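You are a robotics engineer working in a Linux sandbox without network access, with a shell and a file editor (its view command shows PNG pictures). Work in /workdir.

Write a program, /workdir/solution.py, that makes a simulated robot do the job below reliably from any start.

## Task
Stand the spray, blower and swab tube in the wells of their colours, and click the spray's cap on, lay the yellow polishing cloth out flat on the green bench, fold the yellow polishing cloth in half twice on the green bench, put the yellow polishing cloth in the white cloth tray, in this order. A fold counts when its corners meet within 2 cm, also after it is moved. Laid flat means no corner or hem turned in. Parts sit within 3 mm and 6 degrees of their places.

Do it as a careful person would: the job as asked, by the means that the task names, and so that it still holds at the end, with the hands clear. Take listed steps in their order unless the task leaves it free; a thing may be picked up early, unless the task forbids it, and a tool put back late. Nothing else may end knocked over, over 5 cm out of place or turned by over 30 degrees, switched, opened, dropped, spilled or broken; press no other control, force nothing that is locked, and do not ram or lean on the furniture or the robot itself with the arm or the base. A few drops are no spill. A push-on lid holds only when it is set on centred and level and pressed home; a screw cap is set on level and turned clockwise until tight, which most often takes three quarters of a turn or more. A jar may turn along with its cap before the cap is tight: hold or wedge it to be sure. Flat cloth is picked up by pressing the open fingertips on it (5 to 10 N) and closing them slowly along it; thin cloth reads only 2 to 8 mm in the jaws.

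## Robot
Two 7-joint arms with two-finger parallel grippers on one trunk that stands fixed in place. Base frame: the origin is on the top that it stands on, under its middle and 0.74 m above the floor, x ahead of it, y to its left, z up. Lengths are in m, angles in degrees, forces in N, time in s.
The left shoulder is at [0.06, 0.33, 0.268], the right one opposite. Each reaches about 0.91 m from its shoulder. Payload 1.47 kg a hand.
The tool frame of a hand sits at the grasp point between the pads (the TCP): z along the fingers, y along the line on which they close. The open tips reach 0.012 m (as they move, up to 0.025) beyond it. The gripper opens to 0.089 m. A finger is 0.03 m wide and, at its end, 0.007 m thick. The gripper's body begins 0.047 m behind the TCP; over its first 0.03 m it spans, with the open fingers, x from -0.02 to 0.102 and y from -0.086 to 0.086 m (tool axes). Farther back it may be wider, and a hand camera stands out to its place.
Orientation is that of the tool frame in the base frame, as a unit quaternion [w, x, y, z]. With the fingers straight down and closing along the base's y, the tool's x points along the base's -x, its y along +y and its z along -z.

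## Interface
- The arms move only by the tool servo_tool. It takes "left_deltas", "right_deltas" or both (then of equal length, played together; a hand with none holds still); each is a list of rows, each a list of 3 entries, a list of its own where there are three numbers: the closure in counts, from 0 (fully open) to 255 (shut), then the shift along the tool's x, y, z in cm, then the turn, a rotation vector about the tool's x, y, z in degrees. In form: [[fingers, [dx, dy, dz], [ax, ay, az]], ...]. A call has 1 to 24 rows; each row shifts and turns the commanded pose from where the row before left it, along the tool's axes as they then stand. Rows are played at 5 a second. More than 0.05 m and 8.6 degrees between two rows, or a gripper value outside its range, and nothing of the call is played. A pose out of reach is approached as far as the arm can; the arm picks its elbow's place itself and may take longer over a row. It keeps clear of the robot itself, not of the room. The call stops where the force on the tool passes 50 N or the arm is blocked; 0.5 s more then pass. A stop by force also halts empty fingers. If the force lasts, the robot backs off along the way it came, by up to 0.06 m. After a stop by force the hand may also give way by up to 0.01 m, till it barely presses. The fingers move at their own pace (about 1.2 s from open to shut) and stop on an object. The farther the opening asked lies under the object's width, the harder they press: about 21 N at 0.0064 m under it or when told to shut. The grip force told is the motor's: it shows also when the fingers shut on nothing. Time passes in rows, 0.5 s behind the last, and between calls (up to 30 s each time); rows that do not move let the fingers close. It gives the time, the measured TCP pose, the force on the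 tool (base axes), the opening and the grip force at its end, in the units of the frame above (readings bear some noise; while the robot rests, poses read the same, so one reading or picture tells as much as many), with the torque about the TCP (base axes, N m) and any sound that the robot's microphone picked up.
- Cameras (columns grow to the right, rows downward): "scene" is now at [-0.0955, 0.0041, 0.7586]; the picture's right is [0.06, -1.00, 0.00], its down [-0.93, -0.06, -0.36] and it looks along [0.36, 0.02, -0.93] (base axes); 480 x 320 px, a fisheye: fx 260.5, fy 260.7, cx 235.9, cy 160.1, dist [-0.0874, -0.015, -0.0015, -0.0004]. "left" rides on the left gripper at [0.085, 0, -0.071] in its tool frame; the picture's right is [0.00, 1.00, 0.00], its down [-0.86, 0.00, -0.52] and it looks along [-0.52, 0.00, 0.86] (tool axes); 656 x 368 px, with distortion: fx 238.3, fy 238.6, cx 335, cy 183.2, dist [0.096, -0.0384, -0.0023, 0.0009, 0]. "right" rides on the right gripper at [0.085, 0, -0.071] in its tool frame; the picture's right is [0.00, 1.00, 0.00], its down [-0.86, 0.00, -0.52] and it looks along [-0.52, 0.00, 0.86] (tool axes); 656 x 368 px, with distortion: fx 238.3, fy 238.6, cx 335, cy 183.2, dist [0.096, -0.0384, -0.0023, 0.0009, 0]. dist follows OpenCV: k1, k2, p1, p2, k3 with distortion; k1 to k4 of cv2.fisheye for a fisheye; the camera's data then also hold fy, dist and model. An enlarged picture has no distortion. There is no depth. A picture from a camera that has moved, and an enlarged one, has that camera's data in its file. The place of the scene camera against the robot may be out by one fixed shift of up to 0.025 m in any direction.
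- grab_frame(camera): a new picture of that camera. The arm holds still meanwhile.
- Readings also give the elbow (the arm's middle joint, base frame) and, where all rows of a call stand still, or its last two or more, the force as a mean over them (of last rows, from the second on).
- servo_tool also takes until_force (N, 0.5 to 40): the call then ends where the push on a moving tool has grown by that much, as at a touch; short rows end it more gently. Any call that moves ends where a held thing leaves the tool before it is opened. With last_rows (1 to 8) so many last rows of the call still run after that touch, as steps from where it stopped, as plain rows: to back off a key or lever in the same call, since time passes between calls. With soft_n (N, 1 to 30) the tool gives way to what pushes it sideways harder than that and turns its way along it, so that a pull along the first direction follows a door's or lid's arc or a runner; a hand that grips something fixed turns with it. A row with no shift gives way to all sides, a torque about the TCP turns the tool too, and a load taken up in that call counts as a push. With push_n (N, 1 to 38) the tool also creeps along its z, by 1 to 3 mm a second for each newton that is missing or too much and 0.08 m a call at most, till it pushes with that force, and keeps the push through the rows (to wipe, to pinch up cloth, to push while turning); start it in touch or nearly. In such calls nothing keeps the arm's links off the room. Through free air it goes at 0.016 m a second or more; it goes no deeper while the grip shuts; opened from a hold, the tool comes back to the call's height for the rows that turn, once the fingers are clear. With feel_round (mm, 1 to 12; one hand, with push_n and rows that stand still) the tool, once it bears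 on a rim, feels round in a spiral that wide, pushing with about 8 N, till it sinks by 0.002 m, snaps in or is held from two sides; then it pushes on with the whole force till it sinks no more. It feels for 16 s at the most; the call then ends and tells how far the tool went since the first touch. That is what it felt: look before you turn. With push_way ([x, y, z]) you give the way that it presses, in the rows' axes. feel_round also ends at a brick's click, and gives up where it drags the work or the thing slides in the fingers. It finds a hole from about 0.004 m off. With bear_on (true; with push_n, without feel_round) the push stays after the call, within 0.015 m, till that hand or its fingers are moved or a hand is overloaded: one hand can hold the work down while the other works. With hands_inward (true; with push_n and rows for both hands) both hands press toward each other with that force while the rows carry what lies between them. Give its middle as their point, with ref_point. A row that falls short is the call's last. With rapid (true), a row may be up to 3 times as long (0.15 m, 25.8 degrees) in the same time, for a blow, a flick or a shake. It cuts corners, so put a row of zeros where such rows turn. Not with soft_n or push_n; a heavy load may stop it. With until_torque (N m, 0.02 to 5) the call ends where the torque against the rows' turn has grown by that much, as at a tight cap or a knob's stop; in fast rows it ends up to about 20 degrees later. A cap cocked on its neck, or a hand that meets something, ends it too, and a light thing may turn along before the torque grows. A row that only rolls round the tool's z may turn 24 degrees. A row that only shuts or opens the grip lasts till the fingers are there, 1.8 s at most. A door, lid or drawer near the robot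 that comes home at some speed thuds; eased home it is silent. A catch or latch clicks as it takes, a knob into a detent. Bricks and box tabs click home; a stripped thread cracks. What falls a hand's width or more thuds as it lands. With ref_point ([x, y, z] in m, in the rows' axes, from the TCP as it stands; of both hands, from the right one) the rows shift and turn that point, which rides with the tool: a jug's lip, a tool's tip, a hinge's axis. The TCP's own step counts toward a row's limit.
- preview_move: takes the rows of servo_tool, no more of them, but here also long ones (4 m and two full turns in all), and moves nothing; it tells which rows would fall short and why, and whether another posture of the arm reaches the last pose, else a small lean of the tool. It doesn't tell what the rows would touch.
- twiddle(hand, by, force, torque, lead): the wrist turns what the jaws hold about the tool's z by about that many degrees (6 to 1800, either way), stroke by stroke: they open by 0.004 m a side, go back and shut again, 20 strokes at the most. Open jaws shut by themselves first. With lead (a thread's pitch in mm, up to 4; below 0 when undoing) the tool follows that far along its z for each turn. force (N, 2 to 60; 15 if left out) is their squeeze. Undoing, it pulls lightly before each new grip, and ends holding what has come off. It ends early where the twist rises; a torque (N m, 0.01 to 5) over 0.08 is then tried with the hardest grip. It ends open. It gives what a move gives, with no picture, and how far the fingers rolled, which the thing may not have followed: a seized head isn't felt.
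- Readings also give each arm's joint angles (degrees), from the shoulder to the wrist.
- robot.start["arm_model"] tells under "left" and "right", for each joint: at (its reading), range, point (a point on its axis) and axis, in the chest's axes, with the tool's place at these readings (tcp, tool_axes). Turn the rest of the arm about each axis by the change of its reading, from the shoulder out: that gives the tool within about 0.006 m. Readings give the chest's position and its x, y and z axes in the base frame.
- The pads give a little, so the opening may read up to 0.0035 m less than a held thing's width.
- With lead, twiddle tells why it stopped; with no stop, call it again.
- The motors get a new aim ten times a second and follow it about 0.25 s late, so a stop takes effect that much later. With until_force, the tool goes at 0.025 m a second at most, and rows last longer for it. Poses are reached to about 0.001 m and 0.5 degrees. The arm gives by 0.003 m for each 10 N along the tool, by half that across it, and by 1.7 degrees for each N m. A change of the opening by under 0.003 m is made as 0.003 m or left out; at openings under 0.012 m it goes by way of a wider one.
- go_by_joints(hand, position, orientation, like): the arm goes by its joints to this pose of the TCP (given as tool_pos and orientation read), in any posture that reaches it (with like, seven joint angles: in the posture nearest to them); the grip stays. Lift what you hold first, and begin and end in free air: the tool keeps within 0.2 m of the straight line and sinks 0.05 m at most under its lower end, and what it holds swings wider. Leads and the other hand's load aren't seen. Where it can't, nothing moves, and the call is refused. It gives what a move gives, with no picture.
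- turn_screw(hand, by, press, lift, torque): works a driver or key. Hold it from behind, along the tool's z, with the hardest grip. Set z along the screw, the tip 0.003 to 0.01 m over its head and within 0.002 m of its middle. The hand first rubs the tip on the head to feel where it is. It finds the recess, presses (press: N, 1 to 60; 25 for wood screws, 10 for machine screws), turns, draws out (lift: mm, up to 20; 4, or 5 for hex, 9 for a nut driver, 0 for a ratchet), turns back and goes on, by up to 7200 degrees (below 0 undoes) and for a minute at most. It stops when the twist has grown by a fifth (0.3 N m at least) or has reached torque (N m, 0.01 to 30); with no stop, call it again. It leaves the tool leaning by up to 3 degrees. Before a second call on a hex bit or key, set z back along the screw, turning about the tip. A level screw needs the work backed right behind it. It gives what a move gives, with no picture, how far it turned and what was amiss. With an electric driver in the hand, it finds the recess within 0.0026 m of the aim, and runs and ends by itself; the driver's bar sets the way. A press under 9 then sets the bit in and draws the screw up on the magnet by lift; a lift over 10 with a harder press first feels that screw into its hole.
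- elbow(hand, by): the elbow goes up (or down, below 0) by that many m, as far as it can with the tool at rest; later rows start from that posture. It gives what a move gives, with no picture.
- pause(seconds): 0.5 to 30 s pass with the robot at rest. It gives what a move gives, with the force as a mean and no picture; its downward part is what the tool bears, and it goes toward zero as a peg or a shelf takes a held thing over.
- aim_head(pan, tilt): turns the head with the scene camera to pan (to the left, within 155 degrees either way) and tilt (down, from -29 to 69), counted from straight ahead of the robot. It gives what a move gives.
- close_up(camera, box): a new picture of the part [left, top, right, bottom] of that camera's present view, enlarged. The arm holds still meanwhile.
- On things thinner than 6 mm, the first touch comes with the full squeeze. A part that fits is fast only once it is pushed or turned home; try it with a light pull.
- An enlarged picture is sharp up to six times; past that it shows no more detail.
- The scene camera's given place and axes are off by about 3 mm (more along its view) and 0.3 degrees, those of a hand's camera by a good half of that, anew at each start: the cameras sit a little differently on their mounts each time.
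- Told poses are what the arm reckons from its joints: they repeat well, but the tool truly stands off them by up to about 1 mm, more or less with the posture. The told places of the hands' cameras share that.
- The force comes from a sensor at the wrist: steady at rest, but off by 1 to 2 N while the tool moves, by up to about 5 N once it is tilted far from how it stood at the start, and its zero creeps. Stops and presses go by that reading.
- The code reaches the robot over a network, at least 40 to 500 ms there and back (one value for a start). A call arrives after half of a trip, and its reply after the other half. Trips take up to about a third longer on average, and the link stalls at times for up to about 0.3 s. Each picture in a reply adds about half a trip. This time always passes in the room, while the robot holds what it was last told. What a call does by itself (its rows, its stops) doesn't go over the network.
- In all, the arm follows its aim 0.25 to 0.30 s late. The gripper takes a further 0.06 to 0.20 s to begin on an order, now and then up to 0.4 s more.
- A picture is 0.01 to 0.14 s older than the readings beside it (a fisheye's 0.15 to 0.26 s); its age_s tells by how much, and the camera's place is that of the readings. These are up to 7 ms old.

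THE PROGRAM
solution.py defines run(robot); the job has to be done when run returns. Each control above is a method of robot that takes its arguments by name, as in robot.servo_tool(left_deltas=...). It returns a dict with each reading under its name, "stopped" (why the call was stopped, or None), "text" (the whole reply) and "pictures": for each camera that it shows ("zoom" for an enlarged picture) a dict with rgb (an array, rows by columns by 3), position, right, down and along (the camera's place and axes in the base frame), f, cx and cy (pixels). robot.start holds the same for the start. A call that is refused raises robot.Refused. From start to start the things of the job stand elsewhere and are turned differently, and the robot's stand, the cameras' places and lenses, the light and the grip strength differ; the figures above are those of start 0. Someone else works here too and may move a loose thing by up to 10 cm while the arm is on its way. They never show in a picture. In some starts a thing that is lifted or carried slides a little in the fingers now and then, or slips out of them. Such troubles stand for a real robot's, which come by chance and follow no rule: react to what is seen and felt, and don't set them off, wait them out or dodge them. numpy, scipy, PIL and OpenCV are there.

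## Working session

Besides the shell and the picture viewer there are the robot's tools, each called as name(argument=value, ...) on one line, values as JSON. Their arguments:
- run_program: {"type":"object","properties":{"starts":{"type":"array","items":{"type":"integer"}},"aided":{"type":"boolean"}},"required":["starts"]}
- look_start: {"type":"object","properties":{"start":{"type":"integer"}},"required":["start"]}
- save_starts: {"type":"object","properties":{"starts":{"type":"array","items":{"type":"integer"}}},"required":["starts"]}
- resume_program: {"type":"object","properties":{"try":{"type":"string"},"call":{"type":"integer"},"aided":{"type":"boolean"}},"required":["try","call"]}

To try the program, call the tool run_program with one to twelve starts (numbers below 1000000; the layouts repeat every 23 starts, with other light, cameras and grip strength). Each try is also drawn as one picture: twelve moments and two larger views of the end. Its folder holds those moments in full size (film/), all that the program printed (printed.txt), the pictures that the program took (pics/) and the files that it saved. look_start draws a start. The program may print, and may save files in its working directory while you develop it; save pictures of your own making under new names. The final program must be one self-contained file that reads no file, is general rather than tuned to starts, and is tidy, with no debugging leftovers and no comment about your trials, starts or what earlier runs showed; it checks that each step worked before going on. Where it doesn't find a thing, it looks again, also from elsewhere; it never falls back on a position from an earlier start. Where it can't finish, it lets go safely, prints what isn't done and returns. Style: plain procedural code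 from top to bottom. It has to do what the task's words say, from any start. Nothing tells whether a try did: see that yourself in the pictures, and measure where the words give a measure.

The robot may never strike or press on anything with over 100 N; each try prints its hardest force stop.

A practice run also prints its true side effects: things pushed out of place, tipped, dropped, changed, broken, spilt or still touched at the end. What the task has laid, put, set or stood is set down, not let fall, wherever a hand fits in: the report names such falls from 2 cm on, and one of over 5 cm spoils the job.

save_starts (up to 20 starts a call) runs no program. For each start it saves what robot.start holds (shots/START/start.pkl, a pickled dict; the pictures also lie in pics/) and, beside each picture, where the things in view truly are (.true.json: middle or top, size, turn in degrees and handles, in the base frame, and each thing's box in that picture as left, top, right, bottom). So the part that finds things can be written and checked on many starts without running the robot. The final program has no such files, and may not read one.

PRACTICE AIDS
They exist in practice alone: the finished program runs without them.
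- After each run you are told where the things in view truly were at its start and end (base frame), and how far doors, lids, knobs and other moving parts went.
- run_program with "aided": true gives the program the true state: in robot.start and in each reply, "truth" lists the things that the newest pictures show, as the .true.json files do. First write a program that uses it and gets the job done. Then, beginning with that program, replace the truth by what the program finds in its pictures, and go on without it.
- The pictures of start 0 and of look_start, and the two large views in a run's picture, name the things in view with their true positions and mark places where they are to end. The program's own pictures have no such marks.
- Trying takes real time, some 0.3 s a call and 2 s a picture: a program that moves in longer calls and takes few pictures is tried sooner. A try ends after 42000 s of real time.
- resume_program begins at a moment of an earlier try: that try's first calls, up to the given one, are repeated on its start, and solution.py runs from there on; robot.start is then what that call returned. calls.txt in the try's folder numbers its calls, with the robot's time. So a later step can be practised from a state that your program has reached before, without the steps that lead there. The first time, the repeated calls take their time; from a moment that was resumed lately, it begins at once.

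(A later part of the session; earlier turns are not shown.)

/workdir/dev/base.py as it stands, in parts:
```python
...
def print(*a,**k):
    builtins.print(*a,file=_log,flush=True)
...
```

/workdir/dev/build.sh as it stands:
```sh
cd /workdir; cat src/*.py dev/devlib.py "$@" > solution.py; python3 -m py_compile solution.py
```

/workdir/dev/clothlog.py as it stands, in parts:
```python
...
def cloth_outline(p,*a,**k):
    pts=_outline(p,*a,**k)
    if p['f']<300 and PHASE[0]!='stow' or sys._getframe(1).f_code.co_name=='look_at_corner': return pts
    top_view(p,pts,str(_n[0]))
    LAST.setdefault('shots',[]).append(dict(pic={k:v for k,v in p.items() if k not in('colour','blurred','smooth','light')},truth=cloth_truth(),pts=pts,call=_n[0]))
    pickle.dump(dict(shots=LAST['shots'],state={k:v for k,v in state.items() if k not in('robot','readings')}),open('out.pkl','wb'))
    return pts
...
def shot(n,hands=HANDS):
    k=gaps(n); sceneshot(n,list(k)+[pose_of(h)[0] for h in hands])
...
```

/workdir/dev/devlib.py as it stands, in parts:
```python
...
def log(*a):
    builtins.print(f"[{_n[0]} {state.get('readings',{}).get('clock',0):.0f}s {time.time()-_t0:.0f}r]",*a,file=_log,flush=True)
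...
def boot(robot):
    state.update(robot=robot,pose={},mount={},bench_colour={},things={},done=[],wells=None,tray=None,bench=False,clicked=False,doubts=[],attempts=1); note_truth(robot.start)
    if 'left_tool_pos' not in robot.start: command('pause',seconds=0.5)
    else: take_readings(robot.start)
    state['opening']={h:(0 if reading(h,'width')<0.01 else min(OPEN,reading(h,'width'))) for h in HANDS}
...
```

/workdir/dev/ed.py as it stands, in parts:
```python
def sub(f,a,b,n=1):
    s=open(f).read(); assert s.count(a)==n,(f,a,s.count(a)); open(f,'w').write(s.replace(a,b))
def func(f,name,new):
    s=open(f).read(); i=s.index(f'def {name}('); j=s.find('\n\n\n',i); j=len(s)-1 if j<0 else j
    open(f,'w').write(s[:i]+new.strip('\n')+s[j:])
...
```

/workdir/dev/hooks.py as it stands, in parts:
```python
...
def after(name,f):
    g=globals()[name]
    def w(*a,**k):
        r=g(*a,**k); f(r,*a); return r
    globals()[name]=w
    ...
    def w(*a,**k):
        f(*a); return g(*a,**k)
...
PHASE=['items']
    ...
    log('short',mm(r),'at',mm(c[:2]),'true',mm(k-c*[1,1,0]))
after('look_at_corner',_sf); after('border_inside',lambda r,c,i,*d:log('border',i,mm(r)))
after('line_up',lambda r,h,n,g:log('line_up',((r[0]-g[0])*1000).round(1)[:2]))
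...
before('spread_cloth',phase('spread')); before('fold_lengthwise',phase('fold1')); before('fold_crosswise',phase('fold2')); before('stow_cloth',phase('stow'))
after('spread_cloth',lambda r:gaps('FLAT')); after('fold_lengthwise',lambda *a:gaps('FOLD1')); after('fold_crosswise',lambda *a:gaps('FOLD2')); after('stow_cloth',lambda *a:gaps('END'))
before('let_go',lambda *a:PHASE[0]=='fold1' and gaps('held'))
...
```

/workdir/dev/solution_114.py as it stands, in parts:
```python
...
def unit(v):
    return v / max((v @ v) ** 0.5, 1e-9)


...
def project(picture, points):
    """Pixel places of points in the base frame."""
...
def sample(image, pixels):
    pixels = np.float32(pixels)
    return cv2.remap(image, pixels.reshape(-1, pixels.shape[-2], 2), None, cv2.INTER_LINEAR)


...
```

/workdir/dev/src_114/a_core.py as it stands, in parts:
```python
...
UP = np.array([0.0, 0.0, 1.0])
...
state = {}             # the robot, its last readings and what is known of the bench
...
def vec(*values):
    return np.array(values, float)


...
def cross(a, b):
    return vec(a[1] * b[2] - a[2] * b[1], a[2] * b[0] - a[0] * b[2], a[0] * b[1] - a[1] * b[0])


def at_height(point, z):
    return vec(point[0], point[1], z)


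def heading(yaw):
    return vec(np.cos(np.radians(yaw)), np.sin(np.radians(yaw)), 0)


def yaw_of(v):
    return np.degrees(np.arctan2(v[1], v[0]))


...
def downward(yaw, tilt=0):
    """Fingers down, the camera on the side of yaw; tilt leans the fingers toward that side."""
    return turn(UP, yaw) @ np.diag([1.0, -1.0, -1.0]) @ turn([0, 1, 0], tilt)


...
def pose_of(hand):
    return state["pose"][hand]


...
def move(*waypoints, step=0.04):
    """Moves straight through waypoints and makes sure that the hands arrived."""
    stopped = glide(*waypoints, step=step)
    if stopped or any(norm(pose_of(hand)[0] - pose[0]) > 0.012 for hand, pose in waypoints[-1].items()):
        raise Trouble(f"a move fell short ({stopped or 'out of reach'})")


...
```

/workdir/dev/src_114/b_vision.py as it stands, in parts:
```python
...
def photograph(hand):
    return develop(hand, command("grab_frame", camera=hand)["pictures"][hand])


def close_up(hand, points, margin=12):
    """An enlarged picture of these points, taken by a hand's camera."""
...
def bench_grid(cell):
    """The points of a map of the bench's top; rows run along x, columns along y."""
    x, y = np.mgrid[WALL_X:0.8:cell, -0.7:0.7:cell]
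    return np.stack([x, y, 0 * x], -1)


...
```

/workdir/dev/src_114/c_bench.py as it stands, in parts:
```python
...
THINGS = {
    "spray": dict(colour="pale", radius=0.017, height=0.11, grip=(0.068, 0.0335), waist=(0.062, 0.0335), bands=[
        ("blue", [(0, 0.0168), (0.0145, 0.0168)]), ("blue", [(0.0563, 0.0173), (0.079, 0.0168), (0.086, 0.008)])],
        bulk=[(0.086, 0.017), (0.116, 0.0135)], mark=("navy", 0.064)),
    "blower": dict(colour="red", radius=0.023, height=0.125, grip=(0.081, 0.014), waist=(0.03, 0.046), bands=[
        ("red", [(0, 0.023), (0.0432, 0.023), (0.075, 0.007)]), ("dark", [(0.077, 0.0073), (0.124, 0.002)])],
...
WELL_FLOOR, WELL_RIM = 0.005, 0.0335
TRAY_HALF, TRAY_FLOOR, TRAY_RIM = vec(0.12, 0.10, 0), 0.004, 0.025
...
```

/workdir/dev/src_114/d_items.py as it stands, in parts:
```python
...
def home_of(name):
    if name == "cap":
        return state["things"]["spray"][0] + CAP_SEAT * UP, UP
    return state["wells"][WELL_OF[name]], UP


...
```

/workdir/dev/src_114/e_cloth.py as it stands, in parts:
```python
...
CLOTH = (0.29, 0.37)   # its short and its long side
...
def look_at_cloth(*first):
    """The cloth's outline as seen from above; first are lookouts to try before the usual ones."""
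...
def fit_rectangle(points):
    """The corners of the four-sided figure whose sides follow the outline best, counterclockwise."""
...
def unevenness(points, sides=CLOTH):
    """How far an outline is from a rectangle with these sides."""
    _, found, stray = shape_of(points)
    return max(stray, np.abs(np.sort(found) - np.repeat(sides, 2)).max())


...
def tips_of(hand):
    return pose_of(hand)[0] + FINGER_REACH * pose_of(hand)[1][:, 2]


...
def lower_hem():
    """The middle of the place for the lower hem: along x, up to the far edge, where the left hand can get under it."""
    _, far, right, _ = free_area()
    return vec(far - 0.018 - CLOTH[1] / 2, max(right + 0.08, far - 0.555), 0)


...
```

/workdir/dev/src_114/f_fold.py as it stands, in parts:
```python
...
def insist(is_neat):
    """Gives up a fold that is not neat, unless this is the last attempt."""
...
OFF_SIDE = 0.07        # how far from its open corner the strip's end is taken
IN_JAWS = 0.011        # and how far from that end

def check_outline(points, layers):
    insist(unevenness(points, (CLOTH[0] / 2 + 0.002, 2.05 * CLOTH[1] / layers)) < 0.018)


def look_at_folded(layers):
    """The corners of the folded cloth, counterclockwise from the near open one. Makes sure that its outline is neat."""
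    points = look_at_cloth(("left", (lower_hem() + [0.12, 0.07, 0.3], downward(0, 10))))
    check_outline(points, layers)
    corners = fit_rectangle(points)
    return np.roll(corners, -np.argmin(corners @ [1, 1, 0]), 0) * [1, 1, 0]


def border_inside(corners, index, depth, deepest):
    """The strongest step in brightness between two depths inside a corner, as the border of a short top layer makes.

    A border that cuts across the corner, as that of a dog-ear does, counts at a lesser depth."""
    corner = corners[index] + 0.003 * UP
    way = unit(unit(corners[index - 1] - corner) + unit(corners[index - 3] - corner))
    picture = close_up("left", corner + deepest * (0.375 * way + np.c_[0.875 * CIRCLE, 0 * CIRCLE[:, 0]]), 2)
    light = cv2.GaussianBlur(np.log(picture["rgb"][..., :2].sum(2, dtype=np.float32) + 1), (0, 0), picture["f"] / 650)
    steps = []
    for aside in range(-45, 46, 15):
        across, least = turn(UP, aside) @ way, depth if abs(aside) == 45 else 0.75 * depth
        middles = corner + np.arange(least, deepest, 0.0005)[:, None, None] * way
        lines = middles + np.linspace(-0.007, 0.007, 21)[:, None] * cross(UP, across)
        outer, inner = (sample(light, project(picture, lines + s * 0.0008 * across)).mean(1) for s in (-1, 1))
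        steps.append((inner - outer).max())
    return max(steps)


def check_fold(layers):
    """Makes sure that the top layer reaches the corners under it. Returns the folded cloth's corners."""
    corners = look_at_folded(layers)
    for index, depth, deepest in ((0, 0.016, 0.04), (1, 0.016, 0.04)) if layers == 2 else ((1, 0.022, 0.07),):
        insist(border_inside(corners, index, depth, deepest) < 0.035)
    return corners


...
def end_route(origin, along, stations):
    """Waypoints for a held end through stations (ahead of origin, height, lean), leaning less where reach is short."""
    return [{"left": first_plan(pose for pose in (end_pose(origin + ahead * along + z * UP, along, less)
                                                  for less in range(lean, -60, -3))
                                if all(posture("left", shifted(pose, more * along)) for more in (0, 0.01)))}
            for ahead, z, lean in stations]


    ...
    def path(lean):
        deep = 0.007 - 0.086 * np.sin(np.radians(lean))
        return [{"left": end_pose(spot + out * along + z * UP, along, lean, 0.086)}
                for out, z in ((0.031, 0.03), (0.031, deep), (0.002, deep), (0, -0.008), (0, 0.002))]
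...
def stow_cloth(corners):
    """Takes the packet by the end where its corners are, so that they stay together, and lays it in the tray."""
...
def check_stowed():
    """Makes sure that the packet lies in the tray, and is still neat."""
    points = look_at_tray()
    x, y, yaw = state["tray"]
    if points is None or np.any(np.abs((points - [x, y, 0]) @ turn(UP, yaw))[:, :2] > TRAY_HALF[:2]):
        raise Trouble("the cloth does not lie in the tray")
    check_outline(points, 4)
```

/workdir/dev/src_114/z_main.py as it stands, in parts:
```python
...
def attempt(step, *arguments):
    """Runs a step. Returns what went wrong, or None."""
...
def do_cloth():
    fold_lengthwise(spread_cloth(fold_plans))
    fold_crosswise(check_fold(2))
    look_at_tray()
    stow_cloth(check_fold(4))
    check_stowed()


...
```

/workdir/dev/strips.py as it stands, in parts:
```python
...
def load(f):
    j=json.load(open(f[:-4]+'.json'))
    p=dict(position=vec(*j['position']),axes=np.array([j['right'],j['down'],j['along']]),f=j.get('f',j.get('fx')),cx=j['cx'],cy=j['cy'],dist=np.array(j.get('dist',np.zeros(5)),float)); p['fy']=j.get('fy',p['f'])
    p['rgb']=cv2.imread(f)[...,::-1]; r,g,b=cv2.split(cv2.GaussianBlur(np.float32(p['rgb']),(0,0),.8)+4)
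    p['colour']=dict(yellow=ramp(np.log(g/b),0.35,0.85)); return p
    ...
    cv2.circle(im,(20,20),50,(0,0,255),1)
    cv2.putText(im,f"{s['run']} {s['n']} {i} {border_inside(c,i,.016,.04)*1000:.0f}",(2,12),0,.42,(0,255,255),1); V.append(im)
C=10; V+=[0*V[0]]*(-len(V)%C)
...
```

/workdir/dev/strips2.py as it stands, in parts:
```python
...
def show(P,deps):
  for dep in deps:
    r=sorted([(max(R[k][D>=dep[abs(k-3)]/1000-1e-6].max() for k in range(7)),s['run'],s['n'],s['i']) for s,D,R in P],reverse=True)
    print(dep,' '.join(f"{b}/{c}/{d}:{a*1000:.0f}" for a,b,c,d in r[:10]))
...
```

View /workdir/m.png

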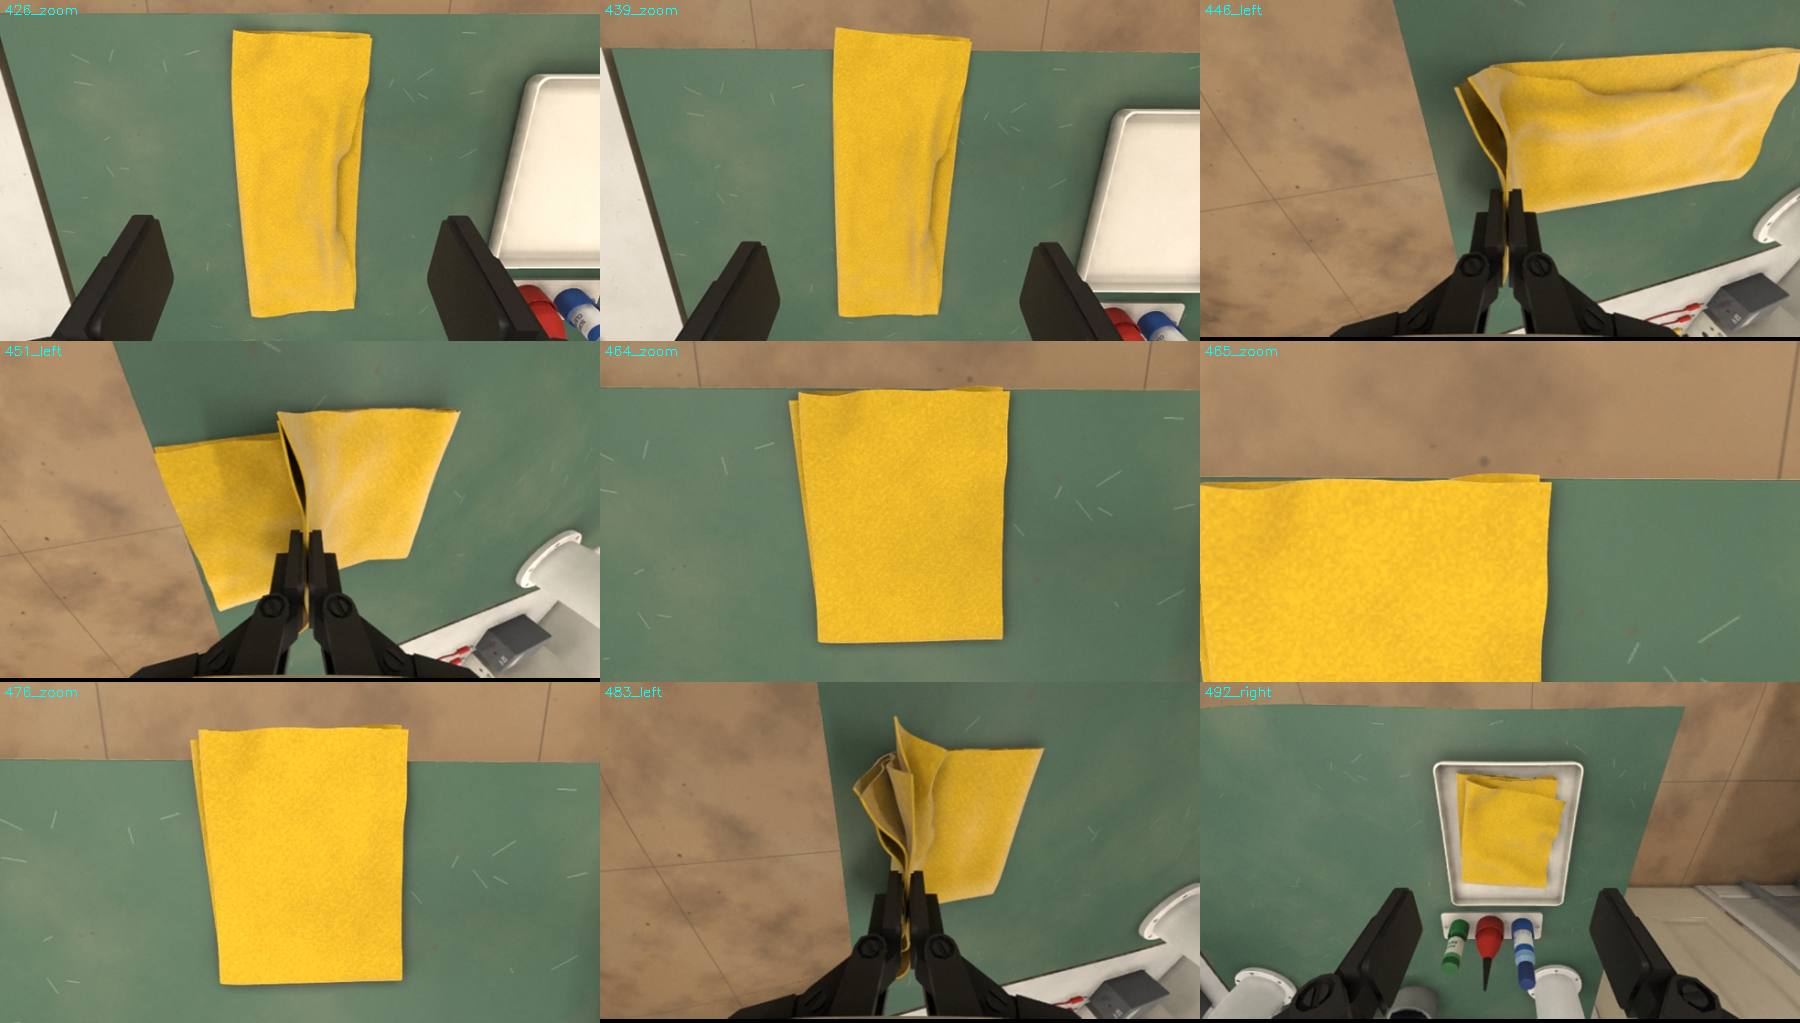

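```bash
cd /workdir; python3 - <<'EOF'
import glob,os,cv2,numpy as np
V=[];W=[]
for d in sorted(glob.glob('runs/11[45]_start*')+glob.glob('runs/109_start*')):
    F=sorted(glob.glob(d+'/pics/*.png'),key=lambda f:int(os.path.basename(f).split('_')[0]))
    a=cv2.imread(F[-2])[10:340,240:430].copy(); cv2.putText(a,d[-3:],(2,14),0,.5,(255,255,255),1); V.append(a)
V=[cv2.resize(v,None,fx=1.25,fy=1.25,interpolation=cv2.INTER_CUBIC) for v in V]
cv2.imwrite('m.png',np.vstack([np.hstack(V[i:i+8]) for i in range(0,24,8)]))
EOF
grep -n "def bench_posts" -A22 src/*.py; grep -n "TRAY" src/c_bench.py; grep -n "def look_from" -B32 -A12 src/c_bench.py
```

```text
src/c_bench.py:275:def bench_posts(but=None):
src/c_bench.py-276-    """Upright cylinders (x, y, radius, top) that cover what stands on the bench."""
src/c_bench.py-277-    posts = robot_posts() + [(*middle[:2], WELL_RADIUS[colour], WELL_RIM) for colour, middle in state["wells"].items()]
src/c_bench.py-278-    x, y, yaw = state["tray"]
src/c_bench.py-279-    rim = [TRAY_HALF * [a, b, 0] for a in np.linspace(-1, 1, 21) for b in np.linspace(-1, 1, 17)
src/c_bench.py-280-           if 1 in (abs(a), abs(b))]
src/c_bench.py-281-    posts += [(*(turn(UP, yaw) @ point + [x, y, 0])[:2], 0.003, TRAY_RIM) for point in rim]
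src/c_bench.py-282-    for name, (foot, axis) in state["things"].items():
src/c_bench.py-283-        if name != but and axis[2] > 0.5:
src/c_bench.py-284-            posts += [(*foot[:2], radius, foot[2] + top) for top, radius in THINGS[name]["bulk"]]
src/c_bench.py-285-        elif name != but:
src/c_bench.py-286-            posts += [(x, y, radius, z + radius) for x, y, z, radius in thing_spheres(name, (foot, axis))]
src/c_bench.py-287-    return np.array(posts)
23:TRAY_HALF, TRAY_FLOOR, TRAY_RIM = vec(0.12, 0.10, 0), 0.004, 0.025
60:    corners = vec(*itertools.product((-1, 1), (-1, 1), (0,))) * TRAY_HALF @ turn(UP, yaw).T + [x, y, 0]
61:    return [("white", np.vstack([corners + 0.002 * UP, corners + TRAY_RIM * UP]))]
105:    inside = np.all(np.abs((point - [x, y, 0]) @ turn(UP, yaw))[:2] < TRAY_HALF[:2])
106:    return TRAY_FLOOR if inside else 0.0
279:    rim = [TRAY_HALF * [a, b, 0] for a in np.linspace(-1, 1, 21) for b in np.linspace(-1, 1, 17)
281:    posts += [(*(turn(UP, yaw) @ point + [x, y, 0])[:2], 0.003, TRAY_RIM) for point in rim]
202-            ("left", (vec(0.29, 0.14, 0.26), downward(-50, -12)))]
203-
204-
205-def raise_elbows(hands):
206-    """Brings up elbows that have drifted aside, lest they swing back to the wall."""
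207-    for hand in hands:
208-        if abs(reading(hand, "joint angles")[2]) > 12:
209-            command("elbow", hand=hand, by=0.1)
210-
211-
212-def rise(hand):
213-    """Takes a hand up to travel height."""
214-    pose = pose_of(hand)
215-    if pose[0][2] < TRAVEL_Z - 0.01:
216-        raise_elbows([hand])
217-        glide(*({hand: step} for step in approach(hand, pose)[2::-1]))
218-
219-
220-def park(hand):
221-    rise(hand)
222-    swing(hand, (vec(0.36, 0.52 * SIDE[hand], 0.27), downward(30 * SIDE[hand], -5)))
223-
224-
225-def send_alone(hand, pose):
226-    """Takes an empty hand to a pose in free air, with the other hand out of its way."""
227-    other = HANDS[hand == "left"]
228-    if pose_of(other)[0][1] * SIDE[other] < 0.4:
229-        park(other)
230-    rise(hand)
231-    swing(hand, pose)
232-
233-
234:def look_from(hand, pose):
235-    """Takes a picture from a pose, and notes where it shows the bench's top."""
236-    state["opening"][hand] = OPEN
237-    send_alone(hand, pose)
238-    if reading(hand, "width") < OPEN - 0.003:
239-        set_opening([hand], OPEN)
240-    if hand not in state["mount"]:
241-        calibrate_camera(hand)
242-    picture = photograph(hand)
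243-    state["bench"] = state["bench"] | (sample(picture["colour"]["bench"], project(picture, bench_grid(0.005))) > 0.5)
244-    return picture
245-
246-
```

View /workdir/m.png

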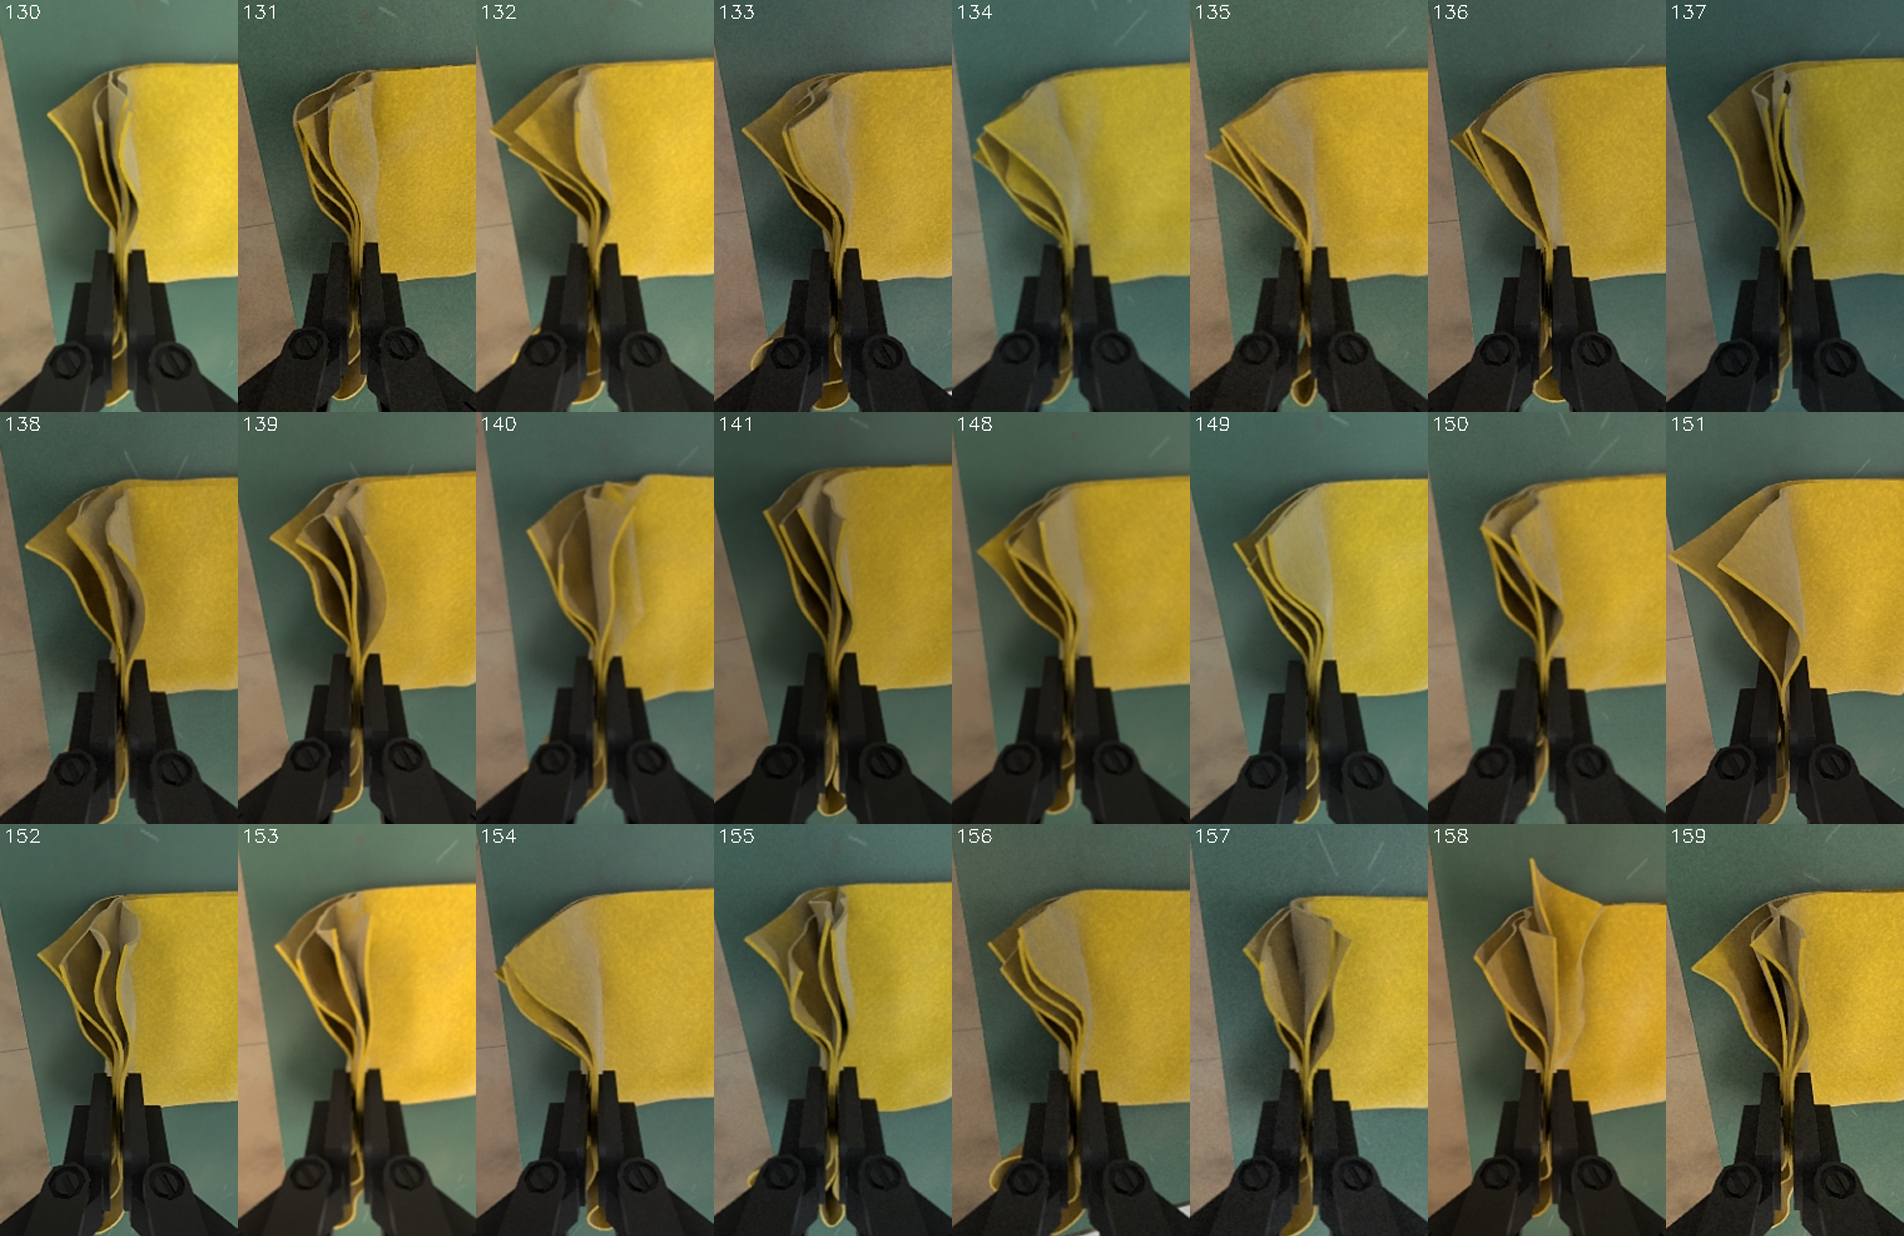

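```bash
cd /workdir; sed -n 98,108p src/c_bench.py; grep -h "clamp \|jaws" runs/08[028]*/log.txt runs/09[23]*/log.txt 2>/dev/null | awk '{print $4,$5,$6}' | sort | uniq -c; cat dev/e48.py | head -30
cat > /tmp/ed2.py <<'EOF'
exec(open('dev/ed.py').read())
sub(f,'''def check_outline(points, layers):
    insist(unevenness(points, (CLOTH[0] / 2 + 0.002, 2.05 * CLOTH[1] / layers)) < 0.018)


def look_at_folded(layers):
    """The corners of the folded cloth, counterclockwise from the near open one. Makes sure that its outline is neat."""
    points = look_at_cloth(("left", (lower_hem() + [0.12, 0.07, 0.3], downward(0, 10))))
    check_outline(points, layers)
    corners = fit_rectangle(points)
    return np.roll(corners, -np.argmin(corners @ [1, 1, 0]), 0) * [1, 1, 0]
''','''def neat_corners(points, layers):
    """The corners of the folded cloth, counterclockwise from the near open one. Makes sure that its outline is neat."""
    insist(unevenness(points, (CLOTH[0] / 2 + 0.002, 2.05 * CLOTH[1] / layers)) < 0.018)
    corners = fit_rectangle(points)
    return np.roll(corners, -np.argmin(corners @ [1, 1, 0]), 0) * [1, 1, 0]


def look_at_folded(layers):
    return neat_corners(look_at_cloth(("left", (lower_hem() + [0.12, 0.07, 0.3], downward(0, 10)))), layers)
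''')
sub(f,'def border_inside(corners, index','def border_inside(hand, corners, index')
sub(f,'close_up("left", corner + deepest','close_up(hand, corner + deepest')
func(f,'check_fold','''def check_fold(hand, corners, layers):
    """Makes sure that the top layer reaches the corners under it. Returns them."""
    for index, depth, deepest in ((0, 0.016, 0.04), (1, 0.016, 0.04)) if layers == 2 else ((1, 0.022, 0.07),):
        insist(border_inside(hand, corners, index, depth, deepest) < 0.035)
    return corners''')
sub(f,'    check_outline(points, 4)\n','    check_fold("right", neat_corners(points, 4) + TRAY_FLOOR * UP, 4)\n')
sub(z,'check_fold(2)','check_fold("left", look_at_folded(2), 2)')
sub(z,'check_fold(4)','check_fold("left", look_at_folded(4), 4)')
sub('dev/hooks.py',"lambda r,c,i,*d:log('border'","lambda r,h,c,i,*d:log('border'")
sub('dev/hooks.py',"after('spread_cloth',lambda r:","after('spread_cloth',lambda *r:")
EOF
python3 /tmp/ed2.py; sed -i 's/border_inside(c,/border_inside(0,c,/g' dev/strips.py dev/packets.py; python3 - <<'EOF'
import json,glob
for f in sorted(glob.glob('/workdir/shots/20/**/*.true.json',recursive=True))[:1]:
    j=json.load(open(f)); 
    for t in (j if isinstance(j,list) else j.get('things',j)):
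        if 'bench' in str(t.get('name')): print(t)
EOF
```

```text
def floor_at(point):
    """The height of what a loose thing rests on there."""
    x, y, yaw = state["tray"]
    if any(norm((point - middle)[:2]) < 0.03 for middle in state["wells"].values()):
        return WELL_FLOOR
    inside = np.all(np.abs((point - [x, y, 0]) @ turn(UP, yaw))[:2] < TRAY_HALF[:2])
    return TRAY_FLOOR if inside else 0.0


      1 clamp False 0.0384
      1 clamp False 0.0386
      1 clamp False 0.0387
      2 clamp False 0.0389
      7 clamp False 0.0391
      1 clamp False 0.0392
      4 clamp False 0.0394
      1 clamp True 0.0022
     10 clamp True 0.0023
      3 clamp True 0.0024
      1 clamp True 0.0025
      5 clamp True 0.0027
      1 clamp True 0.0028
      5 clamp True 0.0029
      3 clamp True 0.0032
      1 clamp True 0.0039
      2 clamp True 0.004
      5 clamp True 0.0041
      2 clamp True 0.0042
      5 clamp True 0.0043
      5 clamp True 0.0044
      3 clamp True 0.0045
      1 clamp True 0.0046
      1 jaws 0.0035 
def worst():
    pts=look_at_cloth(); tips=[t for t,_ in hems_of(fit_rectangle(pts))]
    t=max(tips,key=lambda t:norm(pts-t['point']).min()); k=K(); i=np.argmin(norm(k-t['point']))
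    log('WORST',mm(t['point']),'short',mm(norm(pts-t['point']).min()),'true',i,mm(k[i]-t['point']*[1,1,0])); return t
def closeviews(tip,tag):
    out=-unit(tip['onward']+tip['back']); c=tip['point']-.015*out; n=0
    for yaw,tilt in ((yaw_of(out),-45),(yaw_of(out)+70,-40),(yaw_of(out)-70,-40),(yaw_of(out)+110,-25),(yaw_of(out),-20),(yaw_of(out)+70,10),(yaw_of(out),10)):
        for h in HANDS:
            R=downward(yaw,tilt); pose=(c+.025*heading(yaw)*(1 if tilt<0 else -1.5)+.045*UP,R)
            if n<4 and clearance(h,approach(h,pose),OPEN,bench_posts())>.004:
                look_from(h,approach(h,pose)[0]); move({h:pose}); photograph(h); snap(f'{tag}{n}',close_up(h,[c+[a*.025,b*.025,0] for a in(-1,1) for b in(-1,1)],0)); n+=1; break
def run(robot):
    resurvey(robot); PHASE[0]='spread'
    closeviews(worst(),'a')
{'name': 'green bench', 'top': [0.21, 0.0, 0.0], 'size': [0.86, 0.78], 'yaw': 90.0}
```

```bash
cd /workdir; cat > dev/e49.py <<'EOF'
def byhand(robot):
    boot(robot); state['done']=list(THINGS); t=state['tray']=(0.43,-0.22,0.); state['edge']=.6
    state['wells']={k:vec(t[0]-0.189,t[1]+d,WELL_FLOOR) for k,d in (('green',.095),('red',.034),('blue',-.029))}
    for n in THINGS: state['things'][n]=home_of(n)
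    g=bench_grid(.005); state['bench']=(g[...,0]<.601)&(np.abs(g[...,1])<.43)
def run(robot):
    global take_end
    byhand(robot); PHASE[0]='stow'; show('shut','left')
    along=heading(yaw_of(pose_of('left')[1][:,0])+90); spot=at_height(tips_of('left'),0); side=cross(UP,along)
    c1=spot+IN_JAWS*along-OFF_SIDE*side; corners=np.array([c1-.19*along,c1,c1+.147*side,c1+.147*side-.19*along])
    photograph('left')
    move(*end_route(spot, along, ((-0.01, 0.035, 20), (-0.045, 0.07, 15))), step=0.02); show('lifted','left'); photograph('left')
    del state['mount']['left']
    keep=take_end; take_end=lambda c,l:(c,IN_JAWS); stow_cloth(corners); take_end=keep
    attempt(check_stowed)
    n=[0]; h=hang_and_lay
    def limited(p):
        n[0]+=1
        if n[0]>2: raise ValueError('enough')
        log('plan',p['spots'],p['way']); return h(p)
    globals()['hang_and_lay']=limited
    after('pinch',lambda r,h,*a:(show('pinched',h),shot(f'p{_n[0]}',[h])))
    after('draw',lambda r,w,*a:shot(f'd{_n[0]}',list(w[0])))
    attempt(do_cloth)
EOF
sh dev/build.sh dev/clothlog.py dev/hooks.py dev/e49.py
```

```text
(no output)
```

resume_program(try="115_start158", call=428, aided=true)

```text
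start 158: the program ran to its end; ended at 962 s after 89 calls; force stops 0; side effects: none; picture: runs/116_start158/film.png
truly, at the start (base frame, m): cleaner spray middle [0.548, -0.374, 0.055], turned -164.0 degrees; dust blower middle [0.441, -0.376, 0.063], turned 76.0 degrees; swab tube middle [0.255, -0.393, 0.045], turned 48.0 degrees; spray cap middle [0.327, -0.358, 0.015], turned 37.0 degrees; yellow polishing cloth middle [0.281, 0.141, 0.017], its own corners [[0.354, 0.095, 0.001], [0.394, 0.166, 0.008], [0.2, 0.198, 0.001], [0.253, 0.033, 0.001]], 25% lying open; green bench top [0.21, 0.0, 0.0], turned 90.0 degrees; white cloth tray top [0.43, -0.22, 0.004], turned 90.0 degrees; white cloth tray middle [0.43, -0.22, 0.013], turned 90.0 degrees
truly, at the end (base frame, m): cleaner spray middle [0.24, -0.25, 0.06], turned -163.0 degrees; dust blower middle [0.24, -0.186, 0.068], turned 76.0 degrees; swab tube middle [0.24, -0.125, 0.05], turned 123.0 degrees; spray cap middle [0.24, -0.25, 0.106], turned 161.0 degrees; yellow polishing cloth middle [0.367, 0.203, 0.008], its own corners [[0.345, 0.327, 0.001], [0.531, 0.231, 0.013], [0.308, -0.016, 0.006], [0.477, 0.172, 0.002]], 40% lying open; green bench top [0.21, 0.0, 0.0], turned 90.0 degrees; white cloth tray top [0.43, -0.22, 0.004], turned 90.0 degrees; white cloth tray middle [0.43, -0.22, 0.013], turned 90.0 degrees
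```

```bash
cd /workdir; cp dev/solution_114.py solution.py; cut -c1-260 runs/116_start158/log.txt; ls runs/116_start158 runs/116_start158/pics | grep -v json | tr '\n' ' '
```

```text
[0 821s 1775r] shut left [0.6288, 0.1385, 0.0328] F [-0.5, -1.1, 2.7] w 0.0048 27.9 J [13.2, 62.9, 4.7, 51.2, 3.8, 89.8, -71.8]
[2 822s 1783r] lifted left [0.58, 0.1362, 0.0922] F [0.1, -1.1, -0.1] w 0.004 27.9 J [16.6, 35.7, 2.3, 88.2, 4.1, 70.4, -70.3]
[3 822s 1783r] == stow
[8 838s 1839r] END [[493, -307, 5], [526, -290, 15], [532, -286, 6], [529, -289, 5]] gaps [38, 12, 4, 40] [44, 10] tips [[514, -224, 49]]
[15 847s 1846r] shape [157, 153, 184, 144] 25 open 0.26 [[364, -285], [520, -299], [538, -147], [355, -142]] miss [1, 9, 6, 0] off [131, 11, 139, 216]
[15 847s 1846r] TROUBLE the cloth's corners may not meet
[15 847s 1846r] == spread
[22 856s 1852r] shape [157, 160, 203, 151] 13 open 0.26 [[360, -292], [516, -307], [536, -148], [334, -144]] miss [5, 9, 6, 13] off [134, 19, 138, 228]
[22 856s 1852r] plan {'left': (array([ 0.3875, -0.1867,  0.    ]), array([-0.0928, -0.9957, -0.    ]), -1)} 90
[28 869s 1887r] pinch left 0.0028
[28 869s 1887r] pinched left [0.3836, -0.1889, 0.033] F [-5.2, -0.8, 7.0] w 0.0028 4.6 J [58.3, 40.8, -0.3, 91.9, 0.3, 47.2, 142.6]
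[29 869s 1888r] p28 [[496, -308, 6], [528, -290, 15], [533, -287, 6], [530, -289, 5]] gaps [38, 11, 4, 39] [43, 10] tips [[384, -189, 9]]
[34 876s 1922r] d33 [[320, 125, 291], [449, 142, 233], [409, 156, 182], [344, 181, 229]] gaps [142, 66, 84, 87] [144, 112] tips []
[39 885s 1962r] d38 [[344, 192, 1], [485, 154, 21], [461, 104, 1], [371, 139, 4]] gaps [147, 59, 97, 60] [146, 116] tips [[421, 337, 7]]
[50 899s 1987r] shape [245, 123, 226, 148] 33 open 0.29 [[304, 345], [385, 113], [506, 135], [452, 355]] miss [15, 30, 16, 8] off [158, 29, 28, 195]
[50 899s 1987r] plan {'left': (array([0.3703, 0.3168, 0.    ]), array([ 0.3392, -0.9407,  0.    ]), -1), 'right': (array([0.4613, 0.1656, 0.    ]), array([ 0.759, -0.651,  0.   ]), 1)} 180
[57 914s 2012r] pinch left 0.0032
[57 914s 2012r] pinched left [0.3699, 0.3164, 0.0273] F [-2.4, -1.8, 6.2] w 0.0032 4.4 J [-1.2, -3.3, 3.8, 161.6, 0.9, 21.7, 111.4]
[58 914s 2013r] p57 [[342, 206, 1], [483, 152, 20], [454, 105, 1], [364, 152, 3]] gaps [152, 58, 102, 58] [151, 120] tips [[370, 316, 3]]
[65 923s 2059r] pinch right 0.0024
[65 923s 2059r] pinched right [0.4612, 0.1654, 0.0284] F [-1.3, -1.4, 7.2] w 0.0024 6.9 J [50.6, 46.1, 0.6, 83.4, -0.7, 50.4, 92.3]
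[66 923s 2059r] p65 [[341, 207, 1], [487, 155, 16], [481, 132, 1], [365, 152, 3]] gaps [156, 28, 118, 60] [159, 123] tips [[370, 316, 3], [461, 165, 4]]
[70 928s 2085r] d69 [[344, 198, 283], [429, 30, 322], [383, 16, 327], [328, 169, 151]] gaps [192, 48, 240, 136] [191, 242] tips []
[73 932s 2104r] STOP servo_tool stopped in row 11 (left hand): touch
[73 932s 2104r] stretch 0.383
[76 940s 2146r] d75 [[340, 326, 0], [535, 239, 14], [316, -15, 4], [485, 177, 2]] gaps [214, 336, 256, 208] [342, 81] tips [[331, 311, 8], [334, 16, 7]]
[89 961s 2199r] shape [279, 337, 226, 87] 30 open 0.4 [[300, 295], [296, 17], [549, 241], [358, 361]] miss [0, 4, 22, 28] off [55, 35, 20, 36]
[89 961s 2199r] TROUBLE enough
runs/116_start158: calls.txt d33.png d38.png d69.png d75.png film film.png log.txt out.pkl p28.png p57.png p65.png pics printed.txt solution.py views.png  runs/116_start158/pics: 483_left.png 485_left.png 490_scene.png 495_right.png 496_zoom.png 497_right.png 501_left.png 502_zoom.png 503_left.png 504_zoom.png 511_scene.png 512_scene.png 513_zoom.png 516_scene.png 517_scene.png 518_zoom.png 521_scene.png 522_scene.png 523_zoom.png 531_left.png 532_zoom.png 540_scene.png 541_scene.png 542_zoom.png 548_scene.png 549_scene.png 550_zoom.png 552_scene.png 553_scene.png 554_zoom.png 558_scene.png 559_scene.png 560_zoom.png 570_left.png 571_zoom.png 
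```

View /workdir/runs/116_start158/film.png

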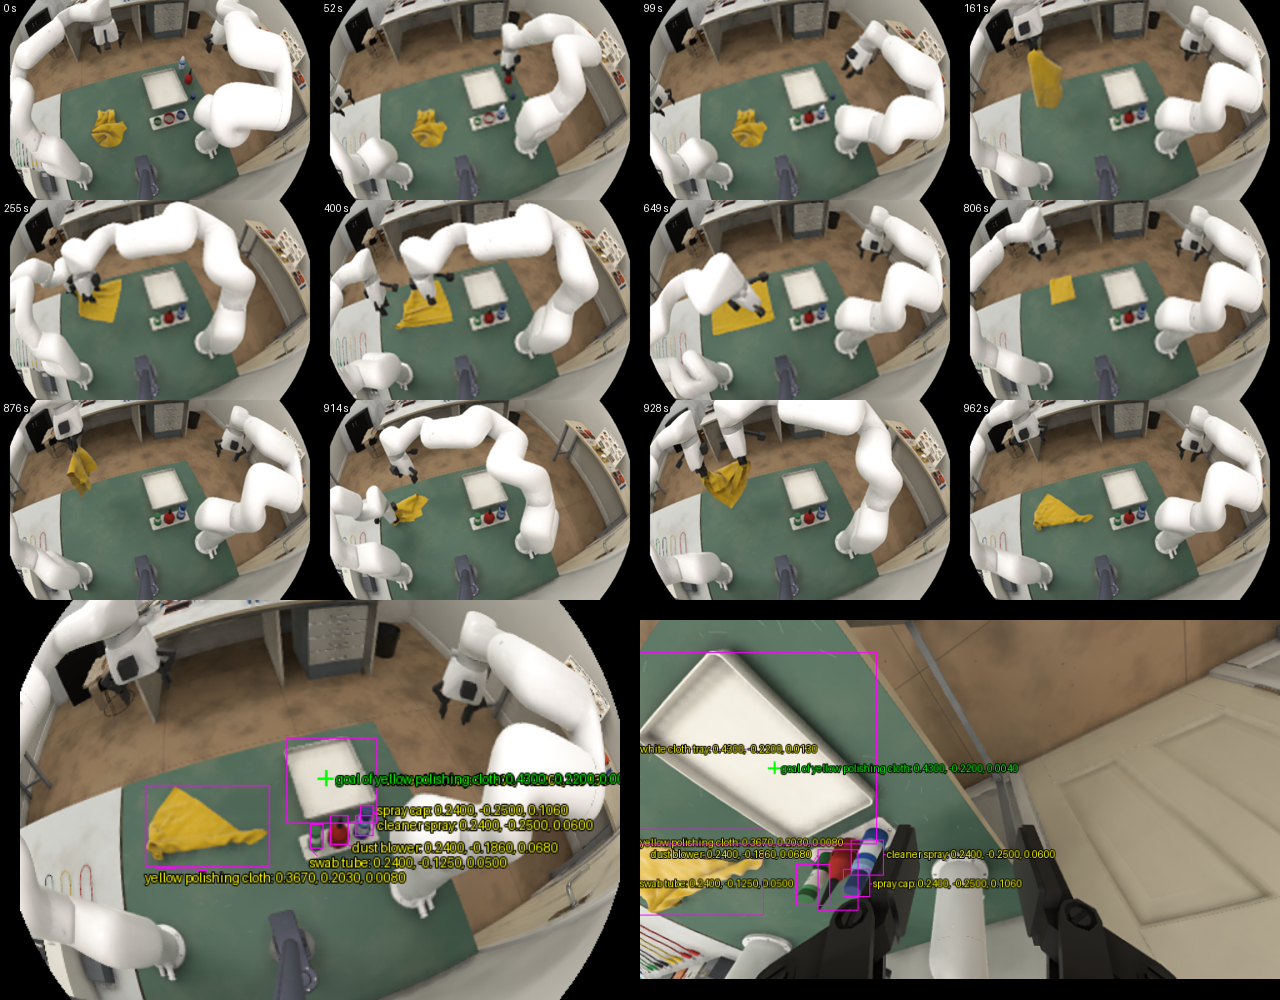

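```bash
cd /workdir
python3 - <<'EOF'
s=open('dev/e49.py').read()
open('dev/e50.py','w').write(s[:s.index('    attempt(check_stowed)')]+"    globals()['insist']=lambda ok:log('insist',ok)\n    attempt(check_stowed)\n")
EOF
cat > dev/intray.py <<'EOF'
src=open('dev/strips.py').read(); exec(src[:src.index('S=[]')])
V=[]; state['tray']=(0,-.25,0)
for d in sorted(sum((glob.glob(g) for g in sys.argv[1:]),[])):
    F=sorted(glob.glob(d+'/pics/*.png'),key=lambda f:int(os.path.basename(f).split('_')[0]))
    R=[f for f in F[-2:] if f.endswith('right.png')]
    if not R: continue
    pts=cloth_outline(load(R[-1]),.008)
    if pts is None: continue
    p=load(F[-1]); c=fit_rectangle(pts); c=np.roll(c,-np.argmin(c@[1,1,0]),0)*[1,1,0]+.004*UP; u,v=unit(c[0]-c[1]),unit(c[2]-c[1])
    t=np.arange(-.012,.078,.0006); g=c[1]+.003*UP+t[:,None,None]*u+t[:,None]*v
    im=sample(np.float32(p['rgb'][...,:2].sum(2)),project(p,g)); im=np.uint8(np.clip((np.log(im+1)-np.log(np.median(im)))*600+170,0,255)); im=cv2.cvtColor(im,8)
    close_up=lambda *a:p
    cv2.circle(im,(20,20),33,(0,0,255),1)
    cv2.putText(im,f"{d[-3:]} b{border_inside(0,c,1,.022,.07)*1000:.0f} u{unevenness(pts,(.147,.19))*1000:.0f}",(24,135),0,.45,(160,0,0),1); V.append(im)
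C=min(12,len(V)); V+=[0*V[0]]*(-len(V)%C)
cv2.imwrite('m.png',np.vstack([np.hstack(V[i:i+C]) for i in range(0,len(V),C)]))
EOF
python3 dev/intray.py 'runs/09[147]_start*' 'runs/109_start*' 'runs/11[45]_start*'; sh dev/build.sh dev/clothlog.py dev/hooks.py dev/e50.py
```

```text
(no output)
```

resume_program(try="115_start158", call=428, aided=true)

```text
start 158: the program ran to its end; ended at 848 s after 16 calls; force stops 0; side effects: none; picture: runs/117_start158/film.png
truly, at the start (base frame, m): cleaner spray middle [0.548, -0.374, 0.055], turned -164.0 degrees; dust blower middle [0.441, -0.376, 0.063], turned 76.0 degrees; swab tube middle [0.255, -0.393, 0.045], turned 48.0 degrees; spray cap middle [0.327, -0.358, 0.015], turned 37.0 degrees; yellow polishing cloth middle [0.281, 0.141, 0.017], its own corners [[0.354, 0.095, 0.001], [0.394, 0.166, 0.008], [0.2, 0.198, 0.001], [0.253, 0.033, 0.001]], 25% lying open; green bench top [0.21, 0.0, 0.0], turned 90.0 degrees; white cloth tray top [0.43, -0.22, 0.004], turned 90.0 degrees; white cloth tray middle [0.43, -0.22, 0.013], turned 90.0 degrees
truly, at the end (base frame, m): cleaner spray middle [0.24, -0.25, 0.06], turned -163.0 degrees; dust blower middle [0.24, -0.186, 0.068], turned 76.0 degrees; swab tube middle [0.24, -0.125, 0.05], turned 123.0 degrees; spray cap middle [0.24, -0.25, 0.106], turned 161.0 degrees; yellow polishing cloth middle [0.437, -0.221, 0.009], its own corners [[0.495, -0.308, 0.005], [0.526, -0.29, 0.015], [0.531, -0.287, 0.006], [0.529, -0.289, 0.005]], 27% lying open; green bench top [0.21, 0.0, 0.0], turned 90.0 degrees; white cloth tray top [0.43, -0.22, 0.004], turned 90.0 degrees; white cloth tray middle [0.43, -0.22, 0.013], turned 90.0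 degrees; red test lead middle [0.258, 0.61, 0.003]; red plug middle [0.131, 0.584, 0.006], turned 90.0 degrees; yellow test lead middle [0.258, 0.726, 0.003]
```

```bash
cd /workdir; cp dev/solution_114.py solution.py; cut -c1-220 runs/117_start158/log.txt
```

```text
[0 821s 12r] shut left [0.6288, 0.1385, 0.0328] F [-0.5, -1.1, 2.7] w 0.0048 27.9 J [13.2, 62.9, 4.7, 51.2, 3.8, 89.8, -71.8]
[2 822s 19r] lifted left [0.58, 0.1362, 0.0922] F [0.1, -1.1, -0.1] w 0.004 27.9 J [16.6, 35.7, 2.3, 88.2, 4.1, 70.4, -70.3]
[3 822s 20r] == stow
[8 839s 77r] END [[495, -308, 5], [526, -290, 15], [531, -287, 6], [529, -289, 5]] gaps [37, 11, 3, 39] [42, 10] tips [[513, -225, 49]]
[15 847s 83r] shape [179, 155, 188, 145] 10 open 0.27 [[341, -287], [519, -300], [537, -146], [349, -142]] miss [1, 10, 5, 3] off [156, 12, 141, 221]
[15 847s 83r] insist True
[16 847s 84r] border 1 111
[16 847s 84r] insist False
```

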